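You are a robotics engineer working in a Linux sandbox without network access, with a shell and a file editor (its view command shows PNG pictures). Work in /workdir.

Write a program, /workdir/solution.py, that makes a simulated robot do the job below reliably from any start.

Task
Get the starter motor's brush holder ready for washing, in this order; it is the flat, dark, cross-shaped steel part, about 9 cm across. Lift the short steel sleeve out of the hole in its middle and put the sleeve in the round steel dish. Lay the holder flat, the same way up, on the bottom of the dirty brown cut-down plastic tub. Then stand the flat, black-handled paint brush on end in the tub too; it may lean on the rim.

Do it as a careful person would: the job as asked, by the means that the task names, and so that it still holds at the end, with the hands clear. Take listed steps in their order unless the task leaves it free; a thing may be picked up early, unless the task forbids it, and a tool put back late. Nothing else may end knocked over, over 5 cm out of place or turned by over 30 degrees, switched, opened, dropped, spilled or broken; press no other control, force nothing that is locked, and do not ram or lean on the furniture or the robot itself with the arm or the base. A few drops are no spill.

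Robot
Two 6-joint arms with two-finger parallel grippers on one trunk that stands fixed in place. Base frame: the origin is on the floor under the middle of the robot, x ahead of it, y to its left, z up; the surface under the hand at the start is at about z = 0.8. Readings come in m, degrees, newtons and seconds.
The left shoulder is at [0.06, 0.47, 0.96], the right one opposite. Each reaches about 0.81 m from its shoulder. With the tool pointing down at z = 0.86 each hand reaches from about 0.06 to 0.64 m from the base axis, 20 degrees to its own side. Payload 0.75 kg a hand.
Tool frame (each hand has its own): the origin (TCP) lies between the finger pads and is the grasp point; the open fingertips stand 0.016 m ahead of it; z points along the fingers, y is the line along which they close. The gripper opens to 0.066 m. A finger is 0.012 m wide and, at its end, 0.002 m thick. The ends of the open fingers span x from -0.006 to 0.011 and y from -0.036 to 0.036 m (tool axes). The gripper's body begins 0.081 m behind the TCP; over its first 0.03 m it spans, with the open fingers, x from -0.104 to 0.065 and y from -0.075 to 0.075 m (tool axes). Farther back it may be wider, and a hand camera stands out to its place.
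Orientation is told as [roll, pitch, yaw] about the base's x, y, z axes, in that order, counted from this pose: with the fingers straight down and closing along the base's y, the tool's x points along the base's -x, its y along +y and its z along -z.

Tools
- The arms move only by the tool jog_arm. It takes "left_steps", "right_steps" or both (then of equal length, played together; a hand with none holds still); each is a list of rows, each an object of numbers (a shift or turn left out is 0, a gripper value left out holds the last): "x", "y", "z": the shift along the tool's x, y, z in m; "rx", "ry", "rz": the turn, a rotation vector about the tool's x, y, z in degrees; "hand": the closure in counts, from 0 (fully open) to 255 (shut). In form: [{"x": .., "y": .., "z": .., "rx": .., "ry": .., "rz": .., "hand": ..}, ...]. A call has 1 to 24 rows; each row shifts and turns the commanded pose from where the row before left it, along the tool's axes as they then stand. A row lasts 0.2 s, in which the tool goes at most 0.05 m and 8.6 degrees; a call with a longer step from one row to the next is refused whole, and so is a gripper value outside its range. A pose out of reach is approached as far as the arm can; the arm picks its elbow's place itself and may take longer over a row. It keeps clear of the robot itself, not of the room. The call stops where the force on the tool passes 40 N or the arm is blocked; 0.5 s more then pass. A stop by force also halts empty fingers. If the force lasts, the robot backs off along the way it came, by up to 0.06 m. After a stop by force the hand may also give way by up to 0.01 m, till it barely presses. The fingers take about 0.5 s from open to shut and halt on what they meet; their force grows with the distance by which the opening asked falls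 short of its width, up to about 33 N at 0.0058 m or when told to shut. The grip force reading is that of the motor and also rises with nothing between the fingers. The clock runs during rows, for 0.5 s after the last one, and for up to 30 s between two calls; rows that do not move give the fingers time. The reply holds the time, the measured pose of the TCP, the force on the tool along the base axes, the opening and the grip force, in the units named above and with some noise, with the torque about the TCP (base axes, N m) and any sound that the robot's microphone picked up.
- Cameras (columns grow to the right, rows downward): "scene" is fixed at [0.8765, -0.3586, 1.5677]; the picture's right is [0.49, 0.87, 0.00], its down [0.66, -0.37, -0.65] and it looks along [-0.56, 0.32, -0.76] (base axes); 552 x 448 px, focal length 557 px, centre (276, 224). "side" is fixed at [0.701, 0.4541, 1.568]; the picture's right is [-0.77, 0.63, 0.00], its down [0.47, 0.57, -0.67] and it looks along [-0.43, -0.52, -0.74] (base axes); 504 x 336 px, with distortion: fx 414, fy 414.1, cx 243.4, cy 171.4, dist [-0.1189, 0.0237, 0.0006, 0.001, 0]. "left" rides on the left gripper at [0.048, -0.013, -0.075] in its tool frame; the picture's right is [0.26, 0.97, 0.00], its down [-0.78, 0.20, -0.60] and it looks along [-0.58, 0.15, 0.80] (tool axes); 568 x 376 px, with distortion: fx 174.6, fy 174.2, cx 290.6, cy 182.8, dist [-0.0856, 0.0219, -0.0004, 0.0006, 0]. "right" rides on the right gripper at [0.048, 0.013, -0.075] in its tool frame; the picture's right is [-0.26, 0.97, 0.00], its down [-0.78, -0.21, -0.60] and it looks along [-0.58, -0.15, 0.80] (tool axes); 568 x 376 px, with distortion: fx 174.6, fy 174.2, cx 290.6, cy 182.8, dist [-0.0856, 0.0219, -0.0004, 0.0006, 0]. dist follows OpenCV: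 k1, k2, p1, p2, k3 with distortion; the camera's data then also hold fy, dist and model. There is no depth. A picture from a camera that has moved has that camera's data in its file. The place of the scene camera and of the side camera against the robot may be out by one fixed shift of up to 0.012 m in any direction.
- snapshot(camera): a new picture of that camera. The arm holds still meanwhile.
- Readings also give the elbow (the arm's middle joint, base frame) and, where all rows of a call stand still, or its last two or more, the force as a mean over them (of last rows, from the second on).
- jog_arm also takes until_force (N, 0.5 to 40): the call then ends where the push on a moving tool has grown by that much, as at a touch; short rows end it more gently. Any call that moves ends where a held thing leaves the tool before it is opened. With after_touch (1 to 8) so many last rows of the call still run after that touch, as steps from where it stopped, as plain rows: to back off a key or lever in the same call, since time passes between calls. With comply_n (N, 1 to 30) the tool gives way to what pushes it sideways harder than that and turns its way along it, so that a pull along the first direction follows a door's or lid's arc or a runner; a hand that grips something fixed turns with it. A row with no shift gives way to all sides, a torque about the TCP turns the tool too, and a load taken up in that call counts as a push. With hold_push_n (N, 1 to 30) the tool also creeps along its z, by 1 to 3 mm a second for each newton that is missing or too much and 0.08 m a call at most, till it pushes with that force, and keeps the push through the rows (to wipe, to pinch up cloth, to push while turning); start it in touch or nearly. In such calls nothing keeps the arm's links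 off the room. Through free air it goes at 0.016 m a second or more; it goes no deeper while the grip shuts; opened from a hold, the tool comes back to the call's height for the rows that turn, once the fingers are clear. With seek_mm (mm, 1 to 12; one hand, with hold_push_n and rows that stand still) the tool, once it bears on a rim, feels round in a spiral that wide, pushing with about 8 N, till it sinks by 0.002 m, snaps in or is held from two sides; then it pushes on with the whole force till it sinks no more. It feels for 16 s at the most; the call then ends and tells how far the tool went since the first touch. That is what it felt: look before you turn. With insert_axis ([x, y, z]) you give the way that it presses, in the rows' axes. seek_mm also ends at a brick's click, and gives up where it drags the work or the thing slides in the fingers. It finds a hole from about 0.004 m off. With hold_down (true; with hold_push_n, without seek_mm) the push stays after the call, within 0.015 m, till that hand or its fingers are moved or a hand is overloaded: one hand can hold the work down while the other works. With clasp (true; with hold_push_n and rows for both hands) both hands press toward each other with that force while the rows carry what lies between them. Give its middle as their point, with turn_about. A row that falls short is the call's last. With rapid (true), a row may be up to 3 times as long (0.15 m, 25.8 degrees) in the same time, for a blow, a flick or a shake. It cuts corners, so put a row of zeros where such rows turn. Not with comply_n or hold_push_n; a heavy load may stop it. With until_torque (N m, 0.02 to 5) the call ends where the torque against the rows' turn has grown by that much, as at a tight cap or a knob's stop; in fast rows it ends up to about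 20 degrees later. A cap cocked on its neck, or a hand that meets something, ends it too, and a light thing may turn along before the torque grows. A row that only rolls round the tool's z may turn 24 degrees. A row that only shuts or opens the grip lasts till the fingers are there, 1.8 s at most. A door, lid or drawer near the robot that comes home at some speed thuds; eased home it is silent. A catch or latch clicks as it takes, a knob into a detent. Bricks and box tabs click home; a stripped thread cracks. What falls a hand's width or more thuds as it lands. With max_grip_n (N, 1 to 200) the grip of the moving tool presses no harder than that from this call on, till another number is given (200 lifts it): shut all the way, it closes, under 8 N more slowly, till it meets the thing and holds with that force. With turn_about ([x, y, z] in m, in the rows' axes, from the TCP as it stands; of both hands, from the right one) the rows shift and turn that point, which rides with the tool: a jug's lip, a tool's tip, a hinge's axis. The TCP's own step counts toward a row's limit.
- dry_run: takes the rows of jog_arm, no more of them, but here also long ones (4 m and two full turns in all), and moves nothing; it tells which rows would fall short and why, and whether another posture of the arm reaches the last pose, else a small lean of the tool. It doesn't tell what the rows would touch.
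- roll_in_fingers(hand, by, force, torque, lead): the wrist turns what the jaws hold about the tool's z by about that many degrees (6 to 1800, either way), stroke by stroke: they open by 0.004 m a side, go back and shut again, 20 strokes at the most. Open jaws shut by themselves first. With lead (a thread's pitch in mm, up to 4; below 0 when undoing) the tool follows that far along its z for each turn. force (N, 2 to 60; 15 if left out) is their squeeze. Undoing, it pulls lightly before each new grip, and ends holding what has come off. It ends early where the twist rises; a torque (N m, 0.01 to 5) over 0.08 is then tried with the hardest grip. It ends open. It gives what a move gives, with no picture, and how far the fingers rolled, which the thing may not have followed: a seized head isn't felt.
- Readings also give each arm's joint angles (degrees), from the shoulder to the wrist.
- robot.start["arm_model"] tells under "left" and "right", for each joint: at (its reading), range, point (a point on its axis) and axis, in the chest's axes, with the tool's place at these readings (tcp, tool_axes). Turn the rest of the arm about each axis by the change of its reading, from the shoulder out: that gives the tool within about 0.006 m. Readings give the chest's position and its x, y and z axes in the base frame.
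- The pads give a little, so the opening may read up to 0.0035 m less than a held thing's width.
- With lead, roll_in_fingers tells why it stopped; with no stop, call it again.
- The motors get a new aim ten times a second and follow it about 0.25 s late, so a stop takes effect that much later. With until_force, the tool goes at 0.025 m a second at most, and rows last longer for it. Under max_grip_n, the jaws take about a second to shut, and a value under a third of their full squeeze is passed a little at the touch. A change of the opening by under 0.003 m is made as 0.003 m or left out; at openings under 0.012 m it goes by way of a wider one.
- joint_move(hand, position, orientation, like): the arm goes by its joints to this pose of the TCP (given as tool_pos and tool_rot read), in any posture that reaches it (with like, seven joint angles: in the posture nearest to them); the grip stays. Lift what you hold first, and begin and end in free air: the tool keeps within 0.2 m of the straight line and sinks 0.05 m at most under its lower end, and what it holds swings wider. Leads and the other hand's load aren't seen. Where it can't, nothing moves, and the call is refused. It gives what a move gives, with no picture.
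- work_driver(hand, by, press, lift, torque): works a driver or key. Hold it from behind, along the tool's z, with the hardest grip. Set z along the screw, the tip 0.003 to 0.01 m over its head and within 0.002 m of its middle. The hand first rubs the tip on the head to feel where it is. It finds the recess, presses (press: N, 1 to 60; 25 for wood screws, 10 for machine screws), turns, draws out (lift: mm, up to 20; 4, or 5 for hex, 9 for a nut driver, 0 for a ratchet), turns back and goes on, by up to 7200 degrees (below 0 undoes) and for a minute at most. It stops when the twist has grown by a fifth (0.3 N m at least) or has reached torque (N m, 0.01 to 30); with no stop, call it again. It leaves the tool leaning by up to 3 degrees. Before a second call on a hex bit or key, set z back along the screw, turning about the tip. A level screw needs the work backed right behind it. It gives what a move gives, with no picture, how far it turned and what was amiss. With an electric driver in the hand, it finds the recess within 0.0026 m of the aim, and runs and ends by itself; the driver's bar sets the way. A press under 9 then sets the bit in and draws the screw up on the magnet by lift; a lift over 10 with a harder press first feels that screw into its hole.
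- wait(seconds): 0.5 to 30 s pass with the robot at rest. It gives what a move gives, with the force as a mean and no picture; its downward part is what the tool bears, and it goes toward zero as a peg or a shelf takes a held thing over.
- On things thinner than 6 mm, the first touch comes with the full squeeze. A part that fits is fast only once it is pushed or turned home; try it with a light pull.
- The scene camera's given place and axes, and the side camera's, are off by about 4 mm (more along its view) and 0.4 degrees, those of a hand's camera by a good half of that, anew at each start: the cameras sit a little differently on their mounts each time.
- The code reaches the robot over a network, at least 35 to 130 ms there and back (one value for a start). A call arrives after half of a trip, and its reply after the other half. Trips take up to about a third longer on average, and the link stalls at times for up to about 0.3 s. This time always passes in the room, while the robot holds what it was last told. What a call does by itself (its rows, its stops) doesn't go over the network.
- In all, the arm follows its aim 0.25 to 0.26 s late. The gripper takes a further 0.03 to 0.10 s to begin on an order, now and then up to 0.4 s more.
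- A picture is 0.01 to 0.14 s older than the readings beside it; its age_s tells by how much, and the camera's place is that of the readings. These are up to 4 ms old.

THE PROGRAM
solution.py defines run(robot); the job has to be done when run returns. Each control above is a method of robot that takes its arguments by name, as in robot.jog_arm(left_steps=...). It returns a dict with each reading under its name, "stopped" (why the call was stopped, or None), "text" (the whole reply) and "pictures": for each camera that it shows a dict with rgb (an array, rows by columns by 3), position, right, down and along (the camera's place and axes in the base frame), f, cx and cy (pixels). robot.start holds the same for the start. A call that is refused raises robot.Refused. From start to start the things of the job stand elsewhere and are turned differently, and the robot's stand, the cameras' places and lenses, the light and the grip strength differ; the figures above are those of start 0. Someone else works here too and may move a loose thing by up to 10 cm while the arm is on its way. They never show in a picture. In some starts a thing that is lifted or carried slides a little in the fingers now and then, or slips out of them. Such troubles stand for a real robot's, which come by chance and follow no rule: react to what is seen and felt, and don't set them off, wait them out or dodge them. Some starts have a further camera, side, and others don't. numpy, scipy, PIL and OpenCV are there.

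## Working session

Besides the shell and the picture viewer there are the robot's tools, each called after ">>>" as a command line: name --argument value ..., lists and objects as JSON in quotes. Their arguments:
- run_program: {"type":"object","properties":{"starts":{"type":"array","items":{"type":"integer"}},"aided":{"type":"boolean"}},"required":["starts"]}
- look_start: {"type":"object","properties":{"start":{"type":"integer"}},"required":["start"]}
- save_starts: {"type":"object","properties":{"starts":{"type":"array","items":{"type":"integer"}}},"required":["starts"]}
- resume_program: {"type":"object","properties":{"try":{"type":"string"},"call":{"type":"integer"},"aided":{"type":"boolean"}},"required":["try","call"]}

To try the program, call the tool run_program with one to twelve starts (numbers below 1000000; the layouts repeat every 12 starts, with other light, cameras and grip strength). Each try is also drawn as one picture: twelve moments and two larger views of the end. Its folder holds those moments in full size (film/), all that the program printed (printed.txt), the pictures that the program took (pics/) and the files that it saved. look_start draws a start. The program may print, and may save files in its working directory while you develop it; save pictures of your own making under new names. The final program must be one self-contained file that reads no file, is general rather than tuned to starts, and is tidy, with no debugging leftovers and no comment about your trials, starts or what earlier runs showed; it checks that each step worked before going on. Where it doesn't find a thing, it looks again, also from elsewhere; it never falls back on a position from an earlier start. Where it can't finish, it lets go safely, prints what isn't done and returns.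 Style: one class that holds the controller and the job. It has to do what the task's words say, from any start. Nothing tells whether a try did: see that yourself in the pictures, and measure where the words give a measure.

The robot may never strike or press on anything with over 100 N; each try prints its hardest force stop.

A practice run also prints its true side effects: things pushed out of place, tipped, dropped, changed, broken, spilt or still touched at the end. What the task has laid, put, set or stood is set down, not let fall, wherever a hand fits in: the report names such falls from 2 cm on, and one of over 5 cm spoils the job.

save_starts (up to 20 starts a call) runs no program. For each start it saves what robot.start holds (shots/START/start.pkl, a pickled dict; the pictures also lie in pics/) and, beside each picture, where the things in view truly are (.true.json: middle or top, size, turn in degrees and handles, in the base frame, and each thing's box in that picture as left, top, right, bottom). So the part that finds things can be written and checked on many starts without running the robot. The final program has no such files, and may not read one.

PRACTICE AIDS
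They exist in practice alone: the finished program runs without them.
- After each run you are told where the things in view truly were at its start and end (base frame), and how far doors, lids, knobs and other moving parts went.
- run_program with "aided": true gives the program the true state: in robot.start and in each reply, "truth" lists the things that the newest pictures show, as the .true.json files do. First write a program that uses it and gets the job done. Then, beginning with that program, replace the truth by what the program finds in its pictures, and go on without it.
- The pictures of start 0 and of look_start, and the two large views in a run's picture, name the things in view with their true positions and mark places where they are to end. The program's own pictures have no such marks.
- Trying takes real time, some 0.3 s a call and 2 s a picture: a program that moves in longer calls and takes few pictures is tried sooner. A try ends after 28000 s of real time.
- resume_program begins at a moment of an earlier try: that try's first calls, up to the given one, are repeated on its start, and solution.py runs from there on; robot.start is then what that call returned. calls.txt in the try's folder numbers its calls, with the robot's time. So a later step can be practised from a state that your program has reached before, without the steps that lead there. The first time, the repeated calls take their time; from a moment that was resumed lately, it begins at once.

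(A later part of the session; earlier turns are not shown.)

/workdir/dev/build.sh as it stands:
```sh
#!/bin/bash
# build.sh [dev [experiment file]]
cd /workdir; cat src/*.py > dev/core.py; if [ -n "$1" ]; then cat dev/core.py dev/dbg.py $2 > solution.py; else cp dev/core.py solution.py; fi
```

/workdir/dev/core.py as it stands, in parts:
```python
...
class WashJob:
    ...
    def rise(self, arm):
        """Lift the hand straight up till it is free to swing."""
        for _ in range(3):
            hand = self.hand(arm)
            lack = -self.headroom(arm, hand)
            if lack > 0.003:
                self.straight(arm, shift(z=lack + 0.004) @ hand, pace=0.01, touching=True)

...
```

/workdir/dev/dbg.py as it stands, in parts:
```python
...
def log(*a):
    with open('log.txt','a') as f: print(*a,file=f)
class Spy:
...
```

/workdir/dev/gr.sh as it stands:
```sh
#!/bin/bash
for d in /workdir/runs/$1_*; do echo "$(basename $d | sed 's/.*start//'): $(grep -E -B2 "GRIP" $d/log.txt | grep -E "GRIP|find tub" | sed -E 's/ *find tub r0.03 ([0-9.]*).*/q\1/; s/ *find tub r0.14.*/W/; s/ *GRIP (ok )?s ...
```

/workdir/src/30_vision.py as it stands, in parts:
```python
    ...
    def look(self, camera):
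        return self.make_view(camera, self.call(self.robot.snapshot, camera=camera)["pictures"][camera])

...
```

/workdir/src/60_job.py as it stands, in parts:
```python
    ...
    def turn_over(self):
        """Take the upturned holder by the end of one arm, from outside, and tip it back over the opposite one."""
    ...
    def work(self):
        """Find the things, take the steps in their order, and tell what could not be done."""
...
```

View /workdir/runs/044_start144/film.png

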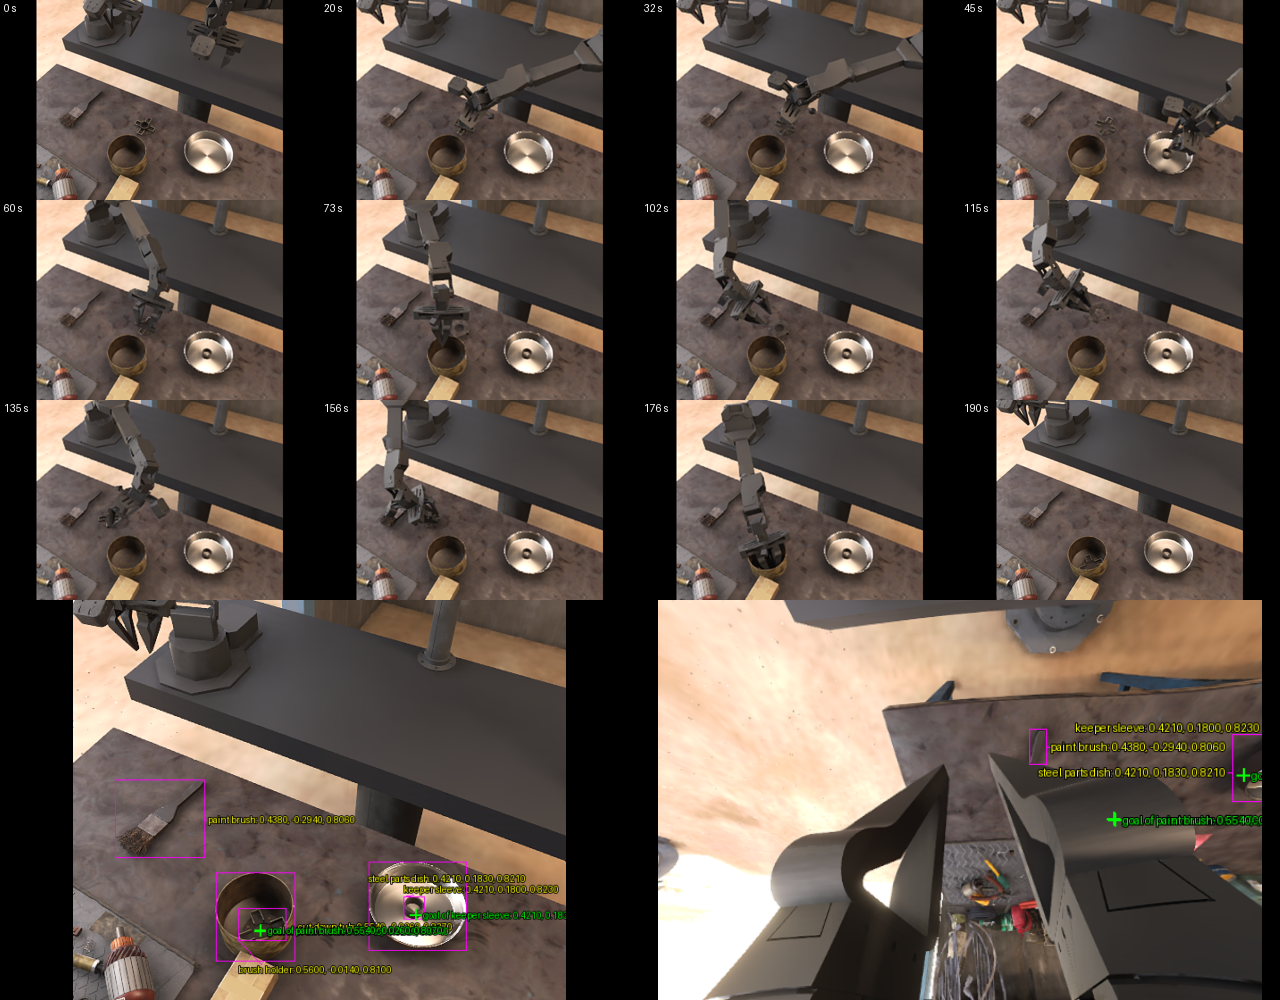

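```bash
cd /workdir && sed -i '/        del self.places\["holder"\]/d' src/60_job.py && cat > dev/e14.py <<'E'
class Flip(Dev):
    done=False
    def attempt(s,step):
        if step.name=='holder' and not s.done:
            s.done=True;keep=s.shapes['upturned holder'];s.shapes['upturned holder']=s.shapes['holder']
            for arm in s.arms.values(): s.rise(arm)
            s.places['upturned holder']=s.places.pop('holder')
            try: s.turn_over()
            except Setback as e: log('FLIPPED ON PURPOSE',e)
            s.shapes['upturned holder']=keep;s.lost.add('holder')
        super().attempt(step)
def run(robot):
    s=Flip(Spy(robot));s.work();s.look('scene')
E
dev/build.sh dev dev/e14.py
```

```text
(no output)
```

>>> run_program --starts '[109,110,112,116,118,123]' --aided true

```text
start 109: the program ran to its end; ended at 274 s after 134 calls; force stops 0; side effects: none; picture: runs/045_start109/film.png
truly, at the start (base frame, m): keeper sleeve middle [0.41, -0.1, 0.809], turned -90.0 degrees; dish top [0.46, 0.146, 0.814], turned -27.0 degrees; brush holder middle [0.41, -0.1, 0.806], turned -90.0 degrees; wash tub top [0.532, -0.088, 0.804], turned -91.0 degrees; paint brush middle [0.525, -0.328, 0.806], turned 136.0 degrees; cut-down tub middle [0.532, -0.088, 0.837], turned -91.0 degrees; steel parts dish middle [0.46, 0.146, 0.821], turned -27.0 degrees; scrap of emery cloth middle [0.662, -0.265, 0.806], its own corners [[0.646, -0.222, 0.805], [0.642, -0.307, 0.807], [0.679, -0.308, 0.806], [0.682, -0.224, 0.807]], 94% lying open; carbon brush middle [0.678, -0.358, 0.811], turned -80.0 degrees; carbon brush middle [0.69, -0.322, 0.811], turned 10.0 degrees; starter armature middle [0.741, -0.16, 0.834], turned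 -131.0 degrees; solenoid plunger middle [0.722, -0.255, 0.813], turned -80.0 degrees; shift fork middle [0.767, -0.138, 0.868], turned to -0.0 degrees (shut 0.0, open 22.0); centre plate middle [0.757, -0.141, 0.839], turned to 0.0 degrees (shut 0.0, open 360.0)
truly, at the end (base frame, m): keeper sleeve middle [0.46, 0.143, 0.823], turned -80.0 degrees; dish top [0.46, 0.146, 0.814], turned -27.0 degrees; brush holder middle [0.539, -0.079, 0.81], turned -155.0 degrees; wash tub top [0.53, -0.089, 0.804], turned -90.0 degrees; paint brush middle [0.52, -0.139, 0.9], turned 79.0 degrees; cut-down tub middle [0.53, -0.089, 0.837], turned -90.0 degrees; steel parts dish middle [0.46, 0.146, 0.821], turned -27.0 degrees
truly, parts that move: shift fork turns from 0 (shut) to 22 (open) degrees: -0 at the start, -0 to -0 on the way, -0 at the end; centre plate turns from 0 (shut) to 360 (open) degrees: 0 at the start, 0 to 0 on the way, 0 at the end; drive pinion slides from 0 (shut) to 15 (open) mm: -0 at the start, -0 to -0 on the way, -0 at the end; spring coil slides from 0 (shut) to 5 (open) mm: 0 at the start, 0 to 0 on the way, 0 at the end
Setback: the holder had to be turned over.

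start 110: the program ran to its end; ended at 297 s after 149 calls; force stops 0; side effects: none; picture: runs/045_start110/film.png
truly, at the start (base frame, m): keeper sleeve middle [0.36, -0.1, 0.809], turned -90.0 degrees; dish top [0.332, 0.104, 0.814], turned -26.0 degrees; brush holder middle [0.36, -0.1, 0.806], turned -90.0 degrees; wash tub top [0.5, -0.08, 0.804], turned -90.0 degrees; paint brush middle [0.349, -0.359, 0.806], turned 153.0 degrees; cut-down tub middle [0.5, -0.08, 0.837], turned -90.0 degrees; steel parts dish middle [0.332, 0.104, 0.821], turned -26.0 degrees; scrap of emery cloth middle [0.612, -0.265, 0.806], its own corners [[0.596, -0.222, 0.805], [0.592, -0.307, 0.807], [0.629, -0.308, 0.806], [0.632, -0.224, 0.807]], 94% lying open; carbon brush middle [0.628, -0.358, 0.811], turned -80.0 degrees; carbon brush middle [0.64, -0.322, 0.811], turned 10.0 degrees; solenoid plunger middle [0.672, -0.255, 0.813], turned -80.0 degrees; starter armature middle [0.691, -0.16, 0.834], turned -131.0 degrees; shift fork middle [0.717, -0.138, 0.868], turned to -0.0 degrees (shut 0.0, open 22.0); shaft cap middle [0.734, -0.27, 0.811], turned -90.0 degrees; rubber ring middle [0.722, -0.233, 0.806], turned -90.0 degrees; centre plate middle [0.707, -0.141, 0.839], turned to 0.0 degrees (shut 0.0, open 360.0)
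truly, at the end (base frame, m): keeper sleeve middle [0.333, 0.102, 0.823], turned -31.0 degrees; dish top [0.332, 0.104, 0.814], turned -26.0 degrees; brush holder middle [0.514, -0.064, 0.81], turned -21.0 degrees; wash tub top [0.501, -0.071, 0.804], turned -100.0 degrees; paint brush middle [0.455, -0.092, 0.899], turned 23.0 degrees; cut-down tub middle [0.501, -0.071, 0.837], turned -100.0 degrees; steel parts dish middle [0.332, 0.104, 0.821], turned -26.0 degrees; tester switch middle [0.618, 0.432, 0.824], turned to -17.9 degrees (shut -18.0, open 18.0); carbon brush middle [0.628, -0.358, 0.811], turned -80.0 degrees; scrap of emery cloth middle [0.612, -0.265, 0.806], its own corners [[0.596, -0.222, 0.805], [0.592, -0.307, 0.807], [0.629, -0.308, 0.806], [0.632, -0.224, 0.807]], 94% lying open; carbon brush middle [0.64, -0.322, 0.811], turned 10.0 degrees
truly, parts that move: shift fork turns from 0 (shut) to 22 (open) degrees: -0 at the start, -0 to -0 on the way, -0 at the end; centre plate turns from 0 (shut) to 360 (open) degrees: 0 at the start, 0 to 0 on the way, 0 at the end; tester switch turns from -18 (shut) to 18 (open) degrees: -17.9 at the start, -17.9 to -17.9 on the way, -17.9 at the end; drive pinion slides from 0 (shut) to 15 (open) mm: -0 at the start, -0 to -0 on the way, -0 at the end; spring coil slides from 0 (shut) to 5 (open) mm: 0 at the start, 0 to 0 on the way, 0 at the end; spray trigger turns from 0 (shut) to 16 (open) degrees: -0 at the start, -0 to -0 on the way, -0 at the end
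Setback: the right arm was stopped: stopped in row 10 (right hand): the held thing left the tool; the commanded pose is now the measured one.
Setback: the upturned holder slipped out of the fingers.
Setback: the holder had to be turned over.

start 112: the program ran to its end; ended at 295 s after 133 calls; force stops 0; side effects: none; picture: runs/045_start112/film.png
truly, at the start (base frame, m): keeper sleeve middle [0.41, 0.0, 0.809], turned -90.0 degrees; dish top [0.383, 0.245, 0.814], turned 50.0 degrees; brush holder middle [0.41, 0.0, 0.806], turned -90.0 degrees; paint brush middle [0.496, -0.145, 0.806], turned -24.0 degrees; cut-down tub middle [0.55, 0.02, 0.837], turned -90.0 degrees; steel parts dish middle [0.383, 0.245, 0.821], turned 50.0 degrees
truly, at the end (base frame, m): keeper sleeve middle [0.383, 0.242, 0.823], turned -58.0 degrees; dish top [0.383, 0.245, 0.814], turned 50.0 degrees; brush holder middle [0.566, 0.015, 0.81], turned 152.0 degrees; wash tub top [0.553, 0.018, 0.804], turned -87.0 degrees; paint brush middle [0.51, -0.005, 0.901], turned 28.0 degrees; cut-down tub middle [0.553, 0.018, 0.837], turned -87.0 degrees; steel parts dish middle [0.383, 0.245, 0.821], turned 50.0 degrees
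truly, parts that move: centre plate turns from 0 (shut) to 360 (open) degrees: 0 at the start, 0 to 0 on the way, 0 at the end; shift fork turns from 0 (shut) to 22 (open) degrees: -0 at the start, -0 to -0 on the way, -0 at the end; drive pinion slides from 0 (shut) to 15 (open) mm: -0 at the start, -0 to -0 on the way, -0 at the end; spring coil slides from 0 (shut) to 5 (open) mm: 0 at the start, 0 to 0 on the way, 0 at the end
Setback: the holder had to be turned over.

start 116: the program ran to its end; ended at 268 s after 129 calls; force stops 0; side effects: none; picture: runs/045_start116/film.png
truly, at the start (base frame, m): keeper sleeve middle [0.46, 0.0, 0.809], turned -90.0 degrees; dish top [0.525, 0.21, 0.814], turned -122.0 degrees; brush holder middle [0.46, 0.0, 0.806], turned -90.0 degrees; wash tub top [0.584, -0.056, 0.804], turned -9.0 degrees; paint brush middle [0.469, -0.269, 0.806], turned -174.0 degrees; cut-down tub middle [0.584, -0.056, 0.837], turned -9.0 degrees; steel parts dish middle [0.525, 0.21, 0.821], turned -122.0 degrees; scrap of emery cloth middle [0.712, -0.165, 0.806], its own corners [[0.696, -0.122, 0.805], [0.692, -0.207, 0.807], [0.729, -0.208, 0.806], [0.732, -0.124, 0.807]], 94% lying open
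truly, at the end (base frame, m): keeper sleeve middle [0.525, 0.21, 0.823], turned -56.0 degrees; dish top [0.525, 0.21, 0.814], turned -122.0 degrees; brush holder middle [0.593, -0.037, 0.81], turned 61.0 degrees; wash tub top [0.585, -0.048, 0.804], turned 0.0 degrees; paint brush middle [0.537, -0.062, 0.901], turned 20.0 degrees; cut-down tub middle [0.585, -0.048, 0.837], turned 0.0 degrees; steel parts dish middle [0.525, 0.21, 0.821], turned -122.0 degrees
truly, parts that move: centre plate turns from 0 (shut) to 360 (open) degrees: 0 at the start, 0 to 0 on the way, 0 at the end; shift fork turns from 0 (shut) to 22 (open) degrees: -0 at the start, -0 to -0 on the way, -0 at the end; drive pinion slides from 0 (shut) to 15 (open) mm: -0 at the start, -0 to -0 on the way, -0 at the end; spring coil slides from 0 (shut) to 5 (open) mm: 0 at the start, 0 to 0 on the way, 0 at the end
Setback: the holder had to be turned over.

start 118: the program ran to its end; ended at 239 s after 123 calls; force stops 0; side effects: none; picture: runs/045_start118/film.png
truly, at the start (base frame, m): keeper sleeve middle [0.41, -0.05, 0.809], turned -90.0 degrees; dish top [0.448, 0.187, 0.814], turned 129.0 degrees; brush holder middle [0.41, -0.05, 0.806], turned -90.0 degrees; wash tub top [0.518, -0.106, 0.804], turned 1.0 degrees; paint brush middle [0.419, -0.274, 0.806], turned 32.0 degrees; cut-down tub middle [0.518, -0.106, 0.837], turned 1.0 degrees; steel parts dish middle [0.448, 0.187, 0.821], turned 129.0 degrees; scrap of emery cloth middle [0.662, -0.215, 0.806], its own corners [[0.646, -0.172, 0.805], [0.642, -0.257, 0.807], [0.679, -0.258, 0.806], [0.682, -0.174, 0.807]], 94% lying open; carbon brush middle [0.678, -0.308, 0.811], turned -80.0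 degrees; carbon brush middle [0.69, -0.272, 0.811], turned 10.0 degrees; starter armature middle [0.741, -0.11, 0.834], turned -131.0 degrees; solenoid plunger middle [0.722, -0.205, 0.813], turned -80.0 degrees
truly, at the end (base frame, m): keeper sleeve middle [0.449, 0.184, 0.823], turned -60.0 degrees; dish top [0.448, 0.187, 0.814], turned 129.0 degrees; brush holder middle [0.544, -0.078, 0.81], turned -65.0 degrees; wash tub top [0.539, -0.092, 0.804], turned 7.0 degrees; paint brush middle [0.533, -0.144, 0.898], turned 100.0 degrees; cut-down tub middle [0.539, -0.092, 0.837], turned 7.0 degrees; steel parts dish middle [0.448, 0.187, 0.821], turned 129.0 degrees; tester switch middle [0.668, 0.482, 0.824], turned to -17.9 degrees (shut -18.0, open 18.0)
truly, parts that move: centre plate turns from 0 (shut) to 360 (open) degrees: 0 at the start, 0 to 0 on the way, 0 at the end; shift fork turns from 0 (shut) to 22 (open) degrees: -0 at the start, -0 to -0 on the way, -0 at the end; drive pinion slides from 0 (shut) to 15 (open) mm: -0 at the start, -0 to -0 on the way, -0 at the end; tester switch turns from -18 (shut) to 18 (open) degrees: -17.9 at the start, -17.9 to -17.9 on the way, -17.9 at the end; spring coil slides from 0 (shut) to 5 (open) mm: 0 at the start, 0 to 0 on the way, 0 at the end
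Setback: the upturned holder slipped out of the fingers.
Setback: the brush has to be taken in another grasp.

start 123: the program ran to its end; ended at 282 s after 137 calls; force stops 0; side effects: none; picture: runs/045_start123/film.png
truly, at the start (base frame, m): keeper sleeve middle [0.36, -0.05, 0.809], turned -90.0 degrees; dish top [0.436, 0.213, 0.814], turned 16.0 degrees; brush holder middle [0.36, -0.05, 0.806], turned -90.0 degrees; wash tub top [0.5, -0.03, 0.804], turned -90.0 degrees; paint brush middle [0.313, -0.278, 0.806], turned -156.0 degrees; cut-down tub middle [0.5, -0.03, 0.837], turned -90.0 degrees; steel parts dish middle [0.436, 0.213, 0.821], turned 16.0 degrees; scrap of emery cloth middle [0.612, -0.215, 0.806], its own corners [[0.596, -0.172, 0.805], [0.592, -0.257, 0.807], [0.629, -0.258, 0.806], [0.632, -0.174, 0.807]], 94% lying open; carbon brush middle [0.628, -0.308, 0.811], turned -80.0 degrees; carbon brush middle [0.64, -0.272, 0.811], turned 10.0 degrees; starter armature middle [0.691, -0.11, 0.834], turned -131.0 degrees; solenoid plunger middle [0.672, -0.205, 0.813], turned -80.0 degrees; shift fork middle [0.717, -0.089, 0.868], turned to -0.0 degrees (shut 0.0, open 22.0); centre plate middle [0.707, -0.091, 0.839], turned to 0.0 degrees (shut 0.0, open 360.0); rubber ring middle [0.722, -0.183, 0.806], turned -90.0 degrees
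truly, at the end (base frame, m): keeper sleeve middle [0.434, 0.21, 0.823], turned -57.0 degrees; dish top [0.435, 0.213, 0.814], turned 17.0 degrees; brush holder middle [0.515, -0.04, 0.81], turned -46.0 degrees; wash tub top [0.504, -0.035, 0.804], turned -93.0 degrees; paint brush middle [0.452, -0.039, 0.9], turned 4.0 degrees; cut-down tub middle [0.504, -0.035, 0.837], turned -93.0 degrees; steel parts dish middle [0.435, 0.213, 0.821], turned 17.0 degrees; tester switch middle [0.618, 0.482, 0.824], turned to -17.9 degrees (shut -18.0, open 18.0); carbon brush middle [0.628, -0.308, 0.811], turned -80.0 degrees; scrap of emery cloth middle [0.612, -0.215, 0.806], its own corners [[0.596, -0.172, 0.805], [0.592, -0.257, 0.807], [0.629, -0.258, 0.806], [0.632, -0.174, 0.807]], 94% lying open; carbon brush middle [0.64, -0.272, 0.811], turned 10.0 degrees
truly, parts that move: shift fork turns from 0 (shut) to 22 (open) degrees: -0 at the start, -0 to -0 on the way, -0 at the end; centre plate turns from 0 (shut) to 360 (open) degrees: 0 at the start, 0 to 0 on the way, 0 at the end; drive pinion slides from 0 (shut) to 15 (open) mm: -0 at the start, -0 to -0 on the way, -0 at the end; tester switch turns from -18 (shut) to 18 (open) degrees: -17.9 at the start, -17.9 to -17.9 on the way, -17.9 at the end; spring coil slides from 0 (shut) to 5 (open) mm: 0 at the start, 0 to 0 on the way, 0 at the end
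Setback: the holder had to be turned over.
```

```bash
cd /workdir && for s in 109 110 112 116 118 123; do echo "== $s"; awk '/PLAN upturned/{m++} /ATTEMPT brush/{exit} m>=1' runs/045_start$s/log.txt | grep -E "PLAN|find upturned|SETBACK|FLIPPED|grip|left the|TRUE holder" | sed -E 's/ +/ /g; s/find upturned holder /F/; s/ next.*//; s/ err.* w / w/; s/TRUE holder \[[^]]*\] yaw [-0-9.]* tilt ([0-9]*) z \[([0-9.]*).*/T\1@\2/; s/ \[[^]]*\] yaw.*//; s/ [0-9]+ grip ([0-9.]*) . t[0-9]* at \[[^]]*\]/G/; s/the commanded.*//' | uniq | tr '\n' ' ' | cut -c1-1000; echo; done; dev/gr.sh 045
```

```text
== 109
PLAN upturned holder right side 90 tilt 33 flip 1 pick 0.01 place 0.00  Fr0.03 1.86  Fr0.03 1.88  T0@0.8 G w0.0167   T1@0.825  T2@0.891  T107@0.846  T109@0.799  T180@0.8 G w0.0437  FLIPPED ON PURPOSE the holder had to be turned over  Frall 1.62 PLAN upturned holder right side 90 tilt 33 flip 1 pick 0.01 place 0.00  Fr0.03 1.48  Fr0.03 1.40  Fr0.03 1.36  T180@0.8 G w0.0167   T179@0.825  T179@0.891  T68@0.859  T68@0.799  T0@0.8 G w0.0437  SETBACK the holder had to be turned over PLAN holder right side 0 tilt 30 flip 1 pick 0.49 place 0.00  T0@0.8 G w0.0165   T1@0.823  T1@0.895  T1@0.906  T2@0.877  T0@0.836  T0@0.815  T0@0.804 G w0.0236  

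== 110
PLAN upturned holder left side 270 tilt 33 flip 1 pick 0.01 place 0.00  Fr0.03 1.86  Fr0.03 1.89  Fr0.03 1.90 G w0.0168   T0@0.826  T1@0.869  T112@0.857  T113@0.799  T180@0.8 G w0.0437  FLIPPED ON PURPOSE the holder had to be turned over  Frall 1.60 PLAN upturned holder right side 0 tilt 33 flip 1 pick 0.01 place 0.00  Fr0.03 1.62  Fr0.03 1.50  T180@0.8 G w0.0168   T179@0.823  T180@0.8  61 straight r t135 at [354. -78. 900.] w0.0 stopped in row 10 (right hand): the held thing left the tool;  SETBACK the right arm was stopped: stopped in row 10 (right hand): the held thing left the tool;  SETBACK the upturned holder slipped out of the fingers  Frall 1.57 PLAN upturned holder right side 90 tilt 33 flip 1 pick 0.01 place 0.00  Fr0.03 1.31  Fr0.14 1.26  Fr0.03 1.32  Fr0.14 1.25  Fr0.03 1.33  Fr0.14 1.29 G w0.0168   T180@0.825  T179@0.859  T72@0.85  T70@0.799  T0@0.8 G w0.0437  SETBACK the holder had to be turned over PLAN holder right side 90 tilt 26 flip 1 pick 0.02 place 0.00  T0@0.8 102

== 112
PLAN upturned holder left side 90 tilt 33 flip 1 pick 0.01 place 0.00  Fr0.03 1.87  Fr0.03 1.89  Fr0.03 1.90 G w0.0167   T0@0.828  T0@0.875  T112@0.864  T112@0.802  T180@0.8 G w0.0437  FLIPPED ON PURPOSE the holder had to be turned over  Frall 1.41 PLAN upturned holder left side 0 tilt 33 flip 1 pick 0.04 place 0.00  Fr0.03 1.67  Fr0.03 1.63  Fr0.03 1.46  T180@0.8 G w0.0167   T180@0.827  T180@0.898  T95@0.85  T102@0.826  T0@0.8 G w0.0437  SETBACK the holder had to be turned over PLAN holder left side 0 tilt 30 flip 1 pick 0.06 place 0.00 G w0.0166   T1@0.829  T1@0.897  T1@0.906  T1@0.878  T5@0.829  T5@0.809  T5@0.803  T0@0.804 G w0.0236  

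== 116
PLAN upturned holder left side 90 tilt 33 flip 1 pick 0.01 place 0.00  Fr0.03 1.88  Fr0.03 1.89 G w0.0167   T0@0.83  T0@0.902  T110@0.858  T110@0.798  T113@0.8 G w0.0439   T180@0.8 FLIPPED ON PURPOSE the holder had to be turned over  Frall 1.57 PLAN upturned holder right side 0 tilt 33 flip 1 pick 0.01 place 0.00  Fr0.03 1.60  Fr0.03 1.51  Fr0.03 1.42  T180@0.8 G w0.0167   T180@0.824  T179@0.883  T69@0.849  T47@0.8  T0@0.8 G w0.0439  SETBACK the holder had to be turned over PLAN holder right side 90 tilt 30 flip 1 pick 0.01 place 0.00  T0@0.8 G w0.0167   T1@0.823  T1@0.876  T2@0.894  T2@0.88  T1@0.832  T1@0.815  T1@0.804 G w0.0235  

== 118
PLAN upturned holder right side 90 tilt 33 flip 1 pick 0.01 place 0.00  Fr0.03 1.83  Fr0.03 1.88  Fr0.03 1.89  T0@0.8 G w0.0165   T0@0.8  34 straight r t71 at [378. -64. 826.] w0.0 stopped in row 8 (right hand): the held thing left the tool;  FLIPPED ON PURPOSE the right arm was stopped: stopped in row 8 (right hand): the held thing left the tool;  SETBACK the upturned holder slipped out of the fingers PLAN holder right side 0 tilt 26 flip 1 pick 0.01 place 0.01  T0@0.8 G w0.0165   T1@0.825  T2@0.904  T5@0.896  T4@0.876  T2@0.834  T2@0.814  T0@0.804 G w0.0235  

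== 123
PLAN upturned holder right side 90 tilt 33 flip 1 pick 0.01 place 0.00  Fr0.03 1.88  Fr0.03 1.89 G w0.0165   T0@0.825  T1@0.894  T109@0.864  T109@0.799  T113@0.8 G w0.0436   T180@0.8 FLIPPED ON PURPOSE the holder had to be turned over  Frall 1.54 PLAN upturned holder left side 0 tilt 33 flip 1 pick 0.01 place 0.00  Fr0.03 1.76  Fr0.03 1.71  Fr0.03 1.35  Fr0.14 1.21  T179@0.8 G w0.0168   T179@0.829  T180@0.845  T66@0.868  T66@0.808  T0@0.8 G w0.0436  SETBACK the holder had to be turned over PLAN holder left side 0 tilt 30 flip 1 pick 0.02 place 1.89  T0@0.8 G w0.0165   T0@0.827  T1@0.88  T3@0.896  T3@0.877  T1@0.836  T1@0.814  T1@0.804 G w0.0238  

109: q1.62  41/139a6 T 40/143a5 L6 f25 z-1 t0 | q1.58  44/139a3 T 43/142a2 L8 f24 z-1 t0  => 106 0.804
110: q1.60  40/140a-10 T 43/143a-8 L9 f22 z0 t0 | q1.63  44/141a-4 T 48/142a-2 L12 f20 z1 t0  => 108 0.803
112: q1.75  34/144a0 T 38/143a3 L5 f26 z0 t0 | q1.78  44/143a-2 T 47/142a1 L9 f26 z0 t0  => 104 0.804
116: q1.52  38/147a6 T 41/143a4 L6 f28 z-1 t0 | q1.31  44/147a2 T 49/143a1 L9 f28 z0 t0  => 105 0.804
118: q1.88  33/142a15 T 35/144a11 L7 f19 z1 t0 | q1.84  43/140a13 T 45/142a9 L12 f16 z0 t0 | q1.79  46/139a10 T 48/141a6 L13 f17 z0 t0 | q1.79  46/139a7 T 49/141a5 L14 f16 z0 t0 | q1.79  47/139a5 T 50/141a4 L14 f17 z-1 t0  => 112 0.803
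123: q1.70  37/144a4 T 37/144a2 L6 f23 z1 t0 | q1.63  45/143a2 T 45/142a1 L10 f21 z1 t0  => 108 0.804
```

```bash
cd /workdir && dev/build.sh && awk 'length>120{print FILENAME": "FNR}' solution.py; wc -l solution.py; grep -n -E "open\(|pickle|truth|log\(|import " solution.py; python - <<'E'
import ast,re
src=open('solution.py').read();t=ast.parse(src)
names=[n.name for n in ast.walk(t) if isinstance(n,ast.FunctionDef)]+[x.id for n in t.body if isinstance(n,ast.Assign) for tg in n.targets for x in ast.walk(tg) if isinstance(x,ast.Name)]
print('unused:',[n for n in names if len(re.findall(r'\b'+n+r'\b',src))<2])
E
diff <(cat /tmp/src_v043/*.py) solution.py; cp solution.py /tmp/sol_v046.py
```

```text
1124 solution.py
9:from collections import namedtuple
10:from itertools import chain, product
11:from types import SimpleNamespace
13:import cv2
14:import numpy as np
15:from scipy import ndimage
16:from scipy.spatial import distance
17:from scipy.spatial.transform import Rotation
unused: ['__init__']
39c39
< HOLDER = SimpleNamespace(outer=0.0368, half=0.0086, wall=0.0016, height=0.0128)
---
> HOLDER = SimpleNamespace(outer=0.0368, half=0.0086, wall=0.0016, height=0.0128, plate=0.033, hole=0.0155)
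47c47,48
< YAWS = {"sleeve": [0], "holder": range(-45, 45, 5), "tub": [0], "dish": [0], "brush": range(0, 360, 3)}
---
> YAWS = {"sleeve": [0], "holder": range(-45, 45, 5), "upturned holder": range(-45, 45, 5),
>         "tub": [0], "dish": [0], "brush": range(0, 360, 3)}
136a138,140
> # The upturned holder on the end of one arm, so far past upright that it tips over onto its plate.
> TIPPING = shift(-HOLDER.outer) @ turn("y", 110) @ shift(-HOLDER.outer, 0, -HOLDER.height)
> 
140a145
>     "upturned holder": grid((-0.037, 0, 0.037), (-0.037, 0, 0.037), (0, HOLDER.height)),
340a346,349
>         plate = ring(HOLDER.plate, top, 48)
>         underside = [ring(HOLDER.hole, top, 36), plate[np.abs(plate[:, :2]).min(1) > HOLDER.half + 0.002]]
>         tab = np.vstack([line((HOLDER.plate, y, top), (end, y, top), 2) for y in (-HOLDER.half, HOLDER.half)]
>                         + [line((HOLDER.outer, -0.006, top), (HOLDER.outer, 0.006, top), 4)])
349a359
>             "upturned holder": np.vstack(underside + [placed(turn("z", angle), tab) for angle in (0, 90, 180, 270)]),
692c702,703
<         """Look for a thing all over the bench in these views, and tell if it was found."""
---
>         """Look for a thing all over the bench in these views, and tell if it was found.
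>         The empty holder may have fallen and lie upside down."""
696c707
<             return False
---
>             return name == "holder" and "sleeve" in self.inside and self.survey(views, "upturned holder")
775c786
<     def pick(self, step, prospects):
---
>     def pick(self, name, prospects):
777c788
<         name, mark = step.name, self.mark(step.name)
---
>         mark = self.mark(name)
856c867
<         options = []
---
>         stance, options = TIPPING if name == "upturned holder" else np.eye(4), []
858c869
<             poses = [spot @ shift(z=z) @ grasp.pose for z in (0, 0.06)]
---
>             poses = [spot @ shift(z=z) @ stance @ grasp.pose for z in (0, 0.06)]
867,868c878,879
<         self.carry(spot @ shift(z=0.06))
<         self.carry(spot @ shift(z=-0.004), 0.004, touching=True)
---
>         self.carry(spot @ shift(z=0.06) @ stance)
>         self.carry(spot @ shift(z=-0.004) @ stance, 0.004, touching=True)
932a944,953
>     def turn_over(self):
>         """Take the upturned holder by the end of one arm, from outside, and tip it back over the opposite one."""
>         stages = [shift(-0.04, 0, z) @ pointing(33, 180) for z in (0.09, 0.045, 0.022)]
>         grasp = SimpleNamespace(pose=shift(-0.032, 0, 0.003) @ pointing(33, 180), sides=range(0, 360, 90),
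>                                 stages=stages, opening=0.044, width=0.0166, bother=0)
>         self.pick("upturned holder", [(arm, grasp, 0) for arm in self.arms.values()])
>         self.set_aside()
>         self.places["holder"] = level(self.places.pop("upturned holder"))
>         raise Setback("the holder had to be turned over")
> 
1050c1071,1073
<             self.pick(step, prospects)
---
>             if self.mark(step.name) in self.lost:       # the holder was found, but upside down
>                 self.turn_over()
>             self.pick(step.name, prospects)
```

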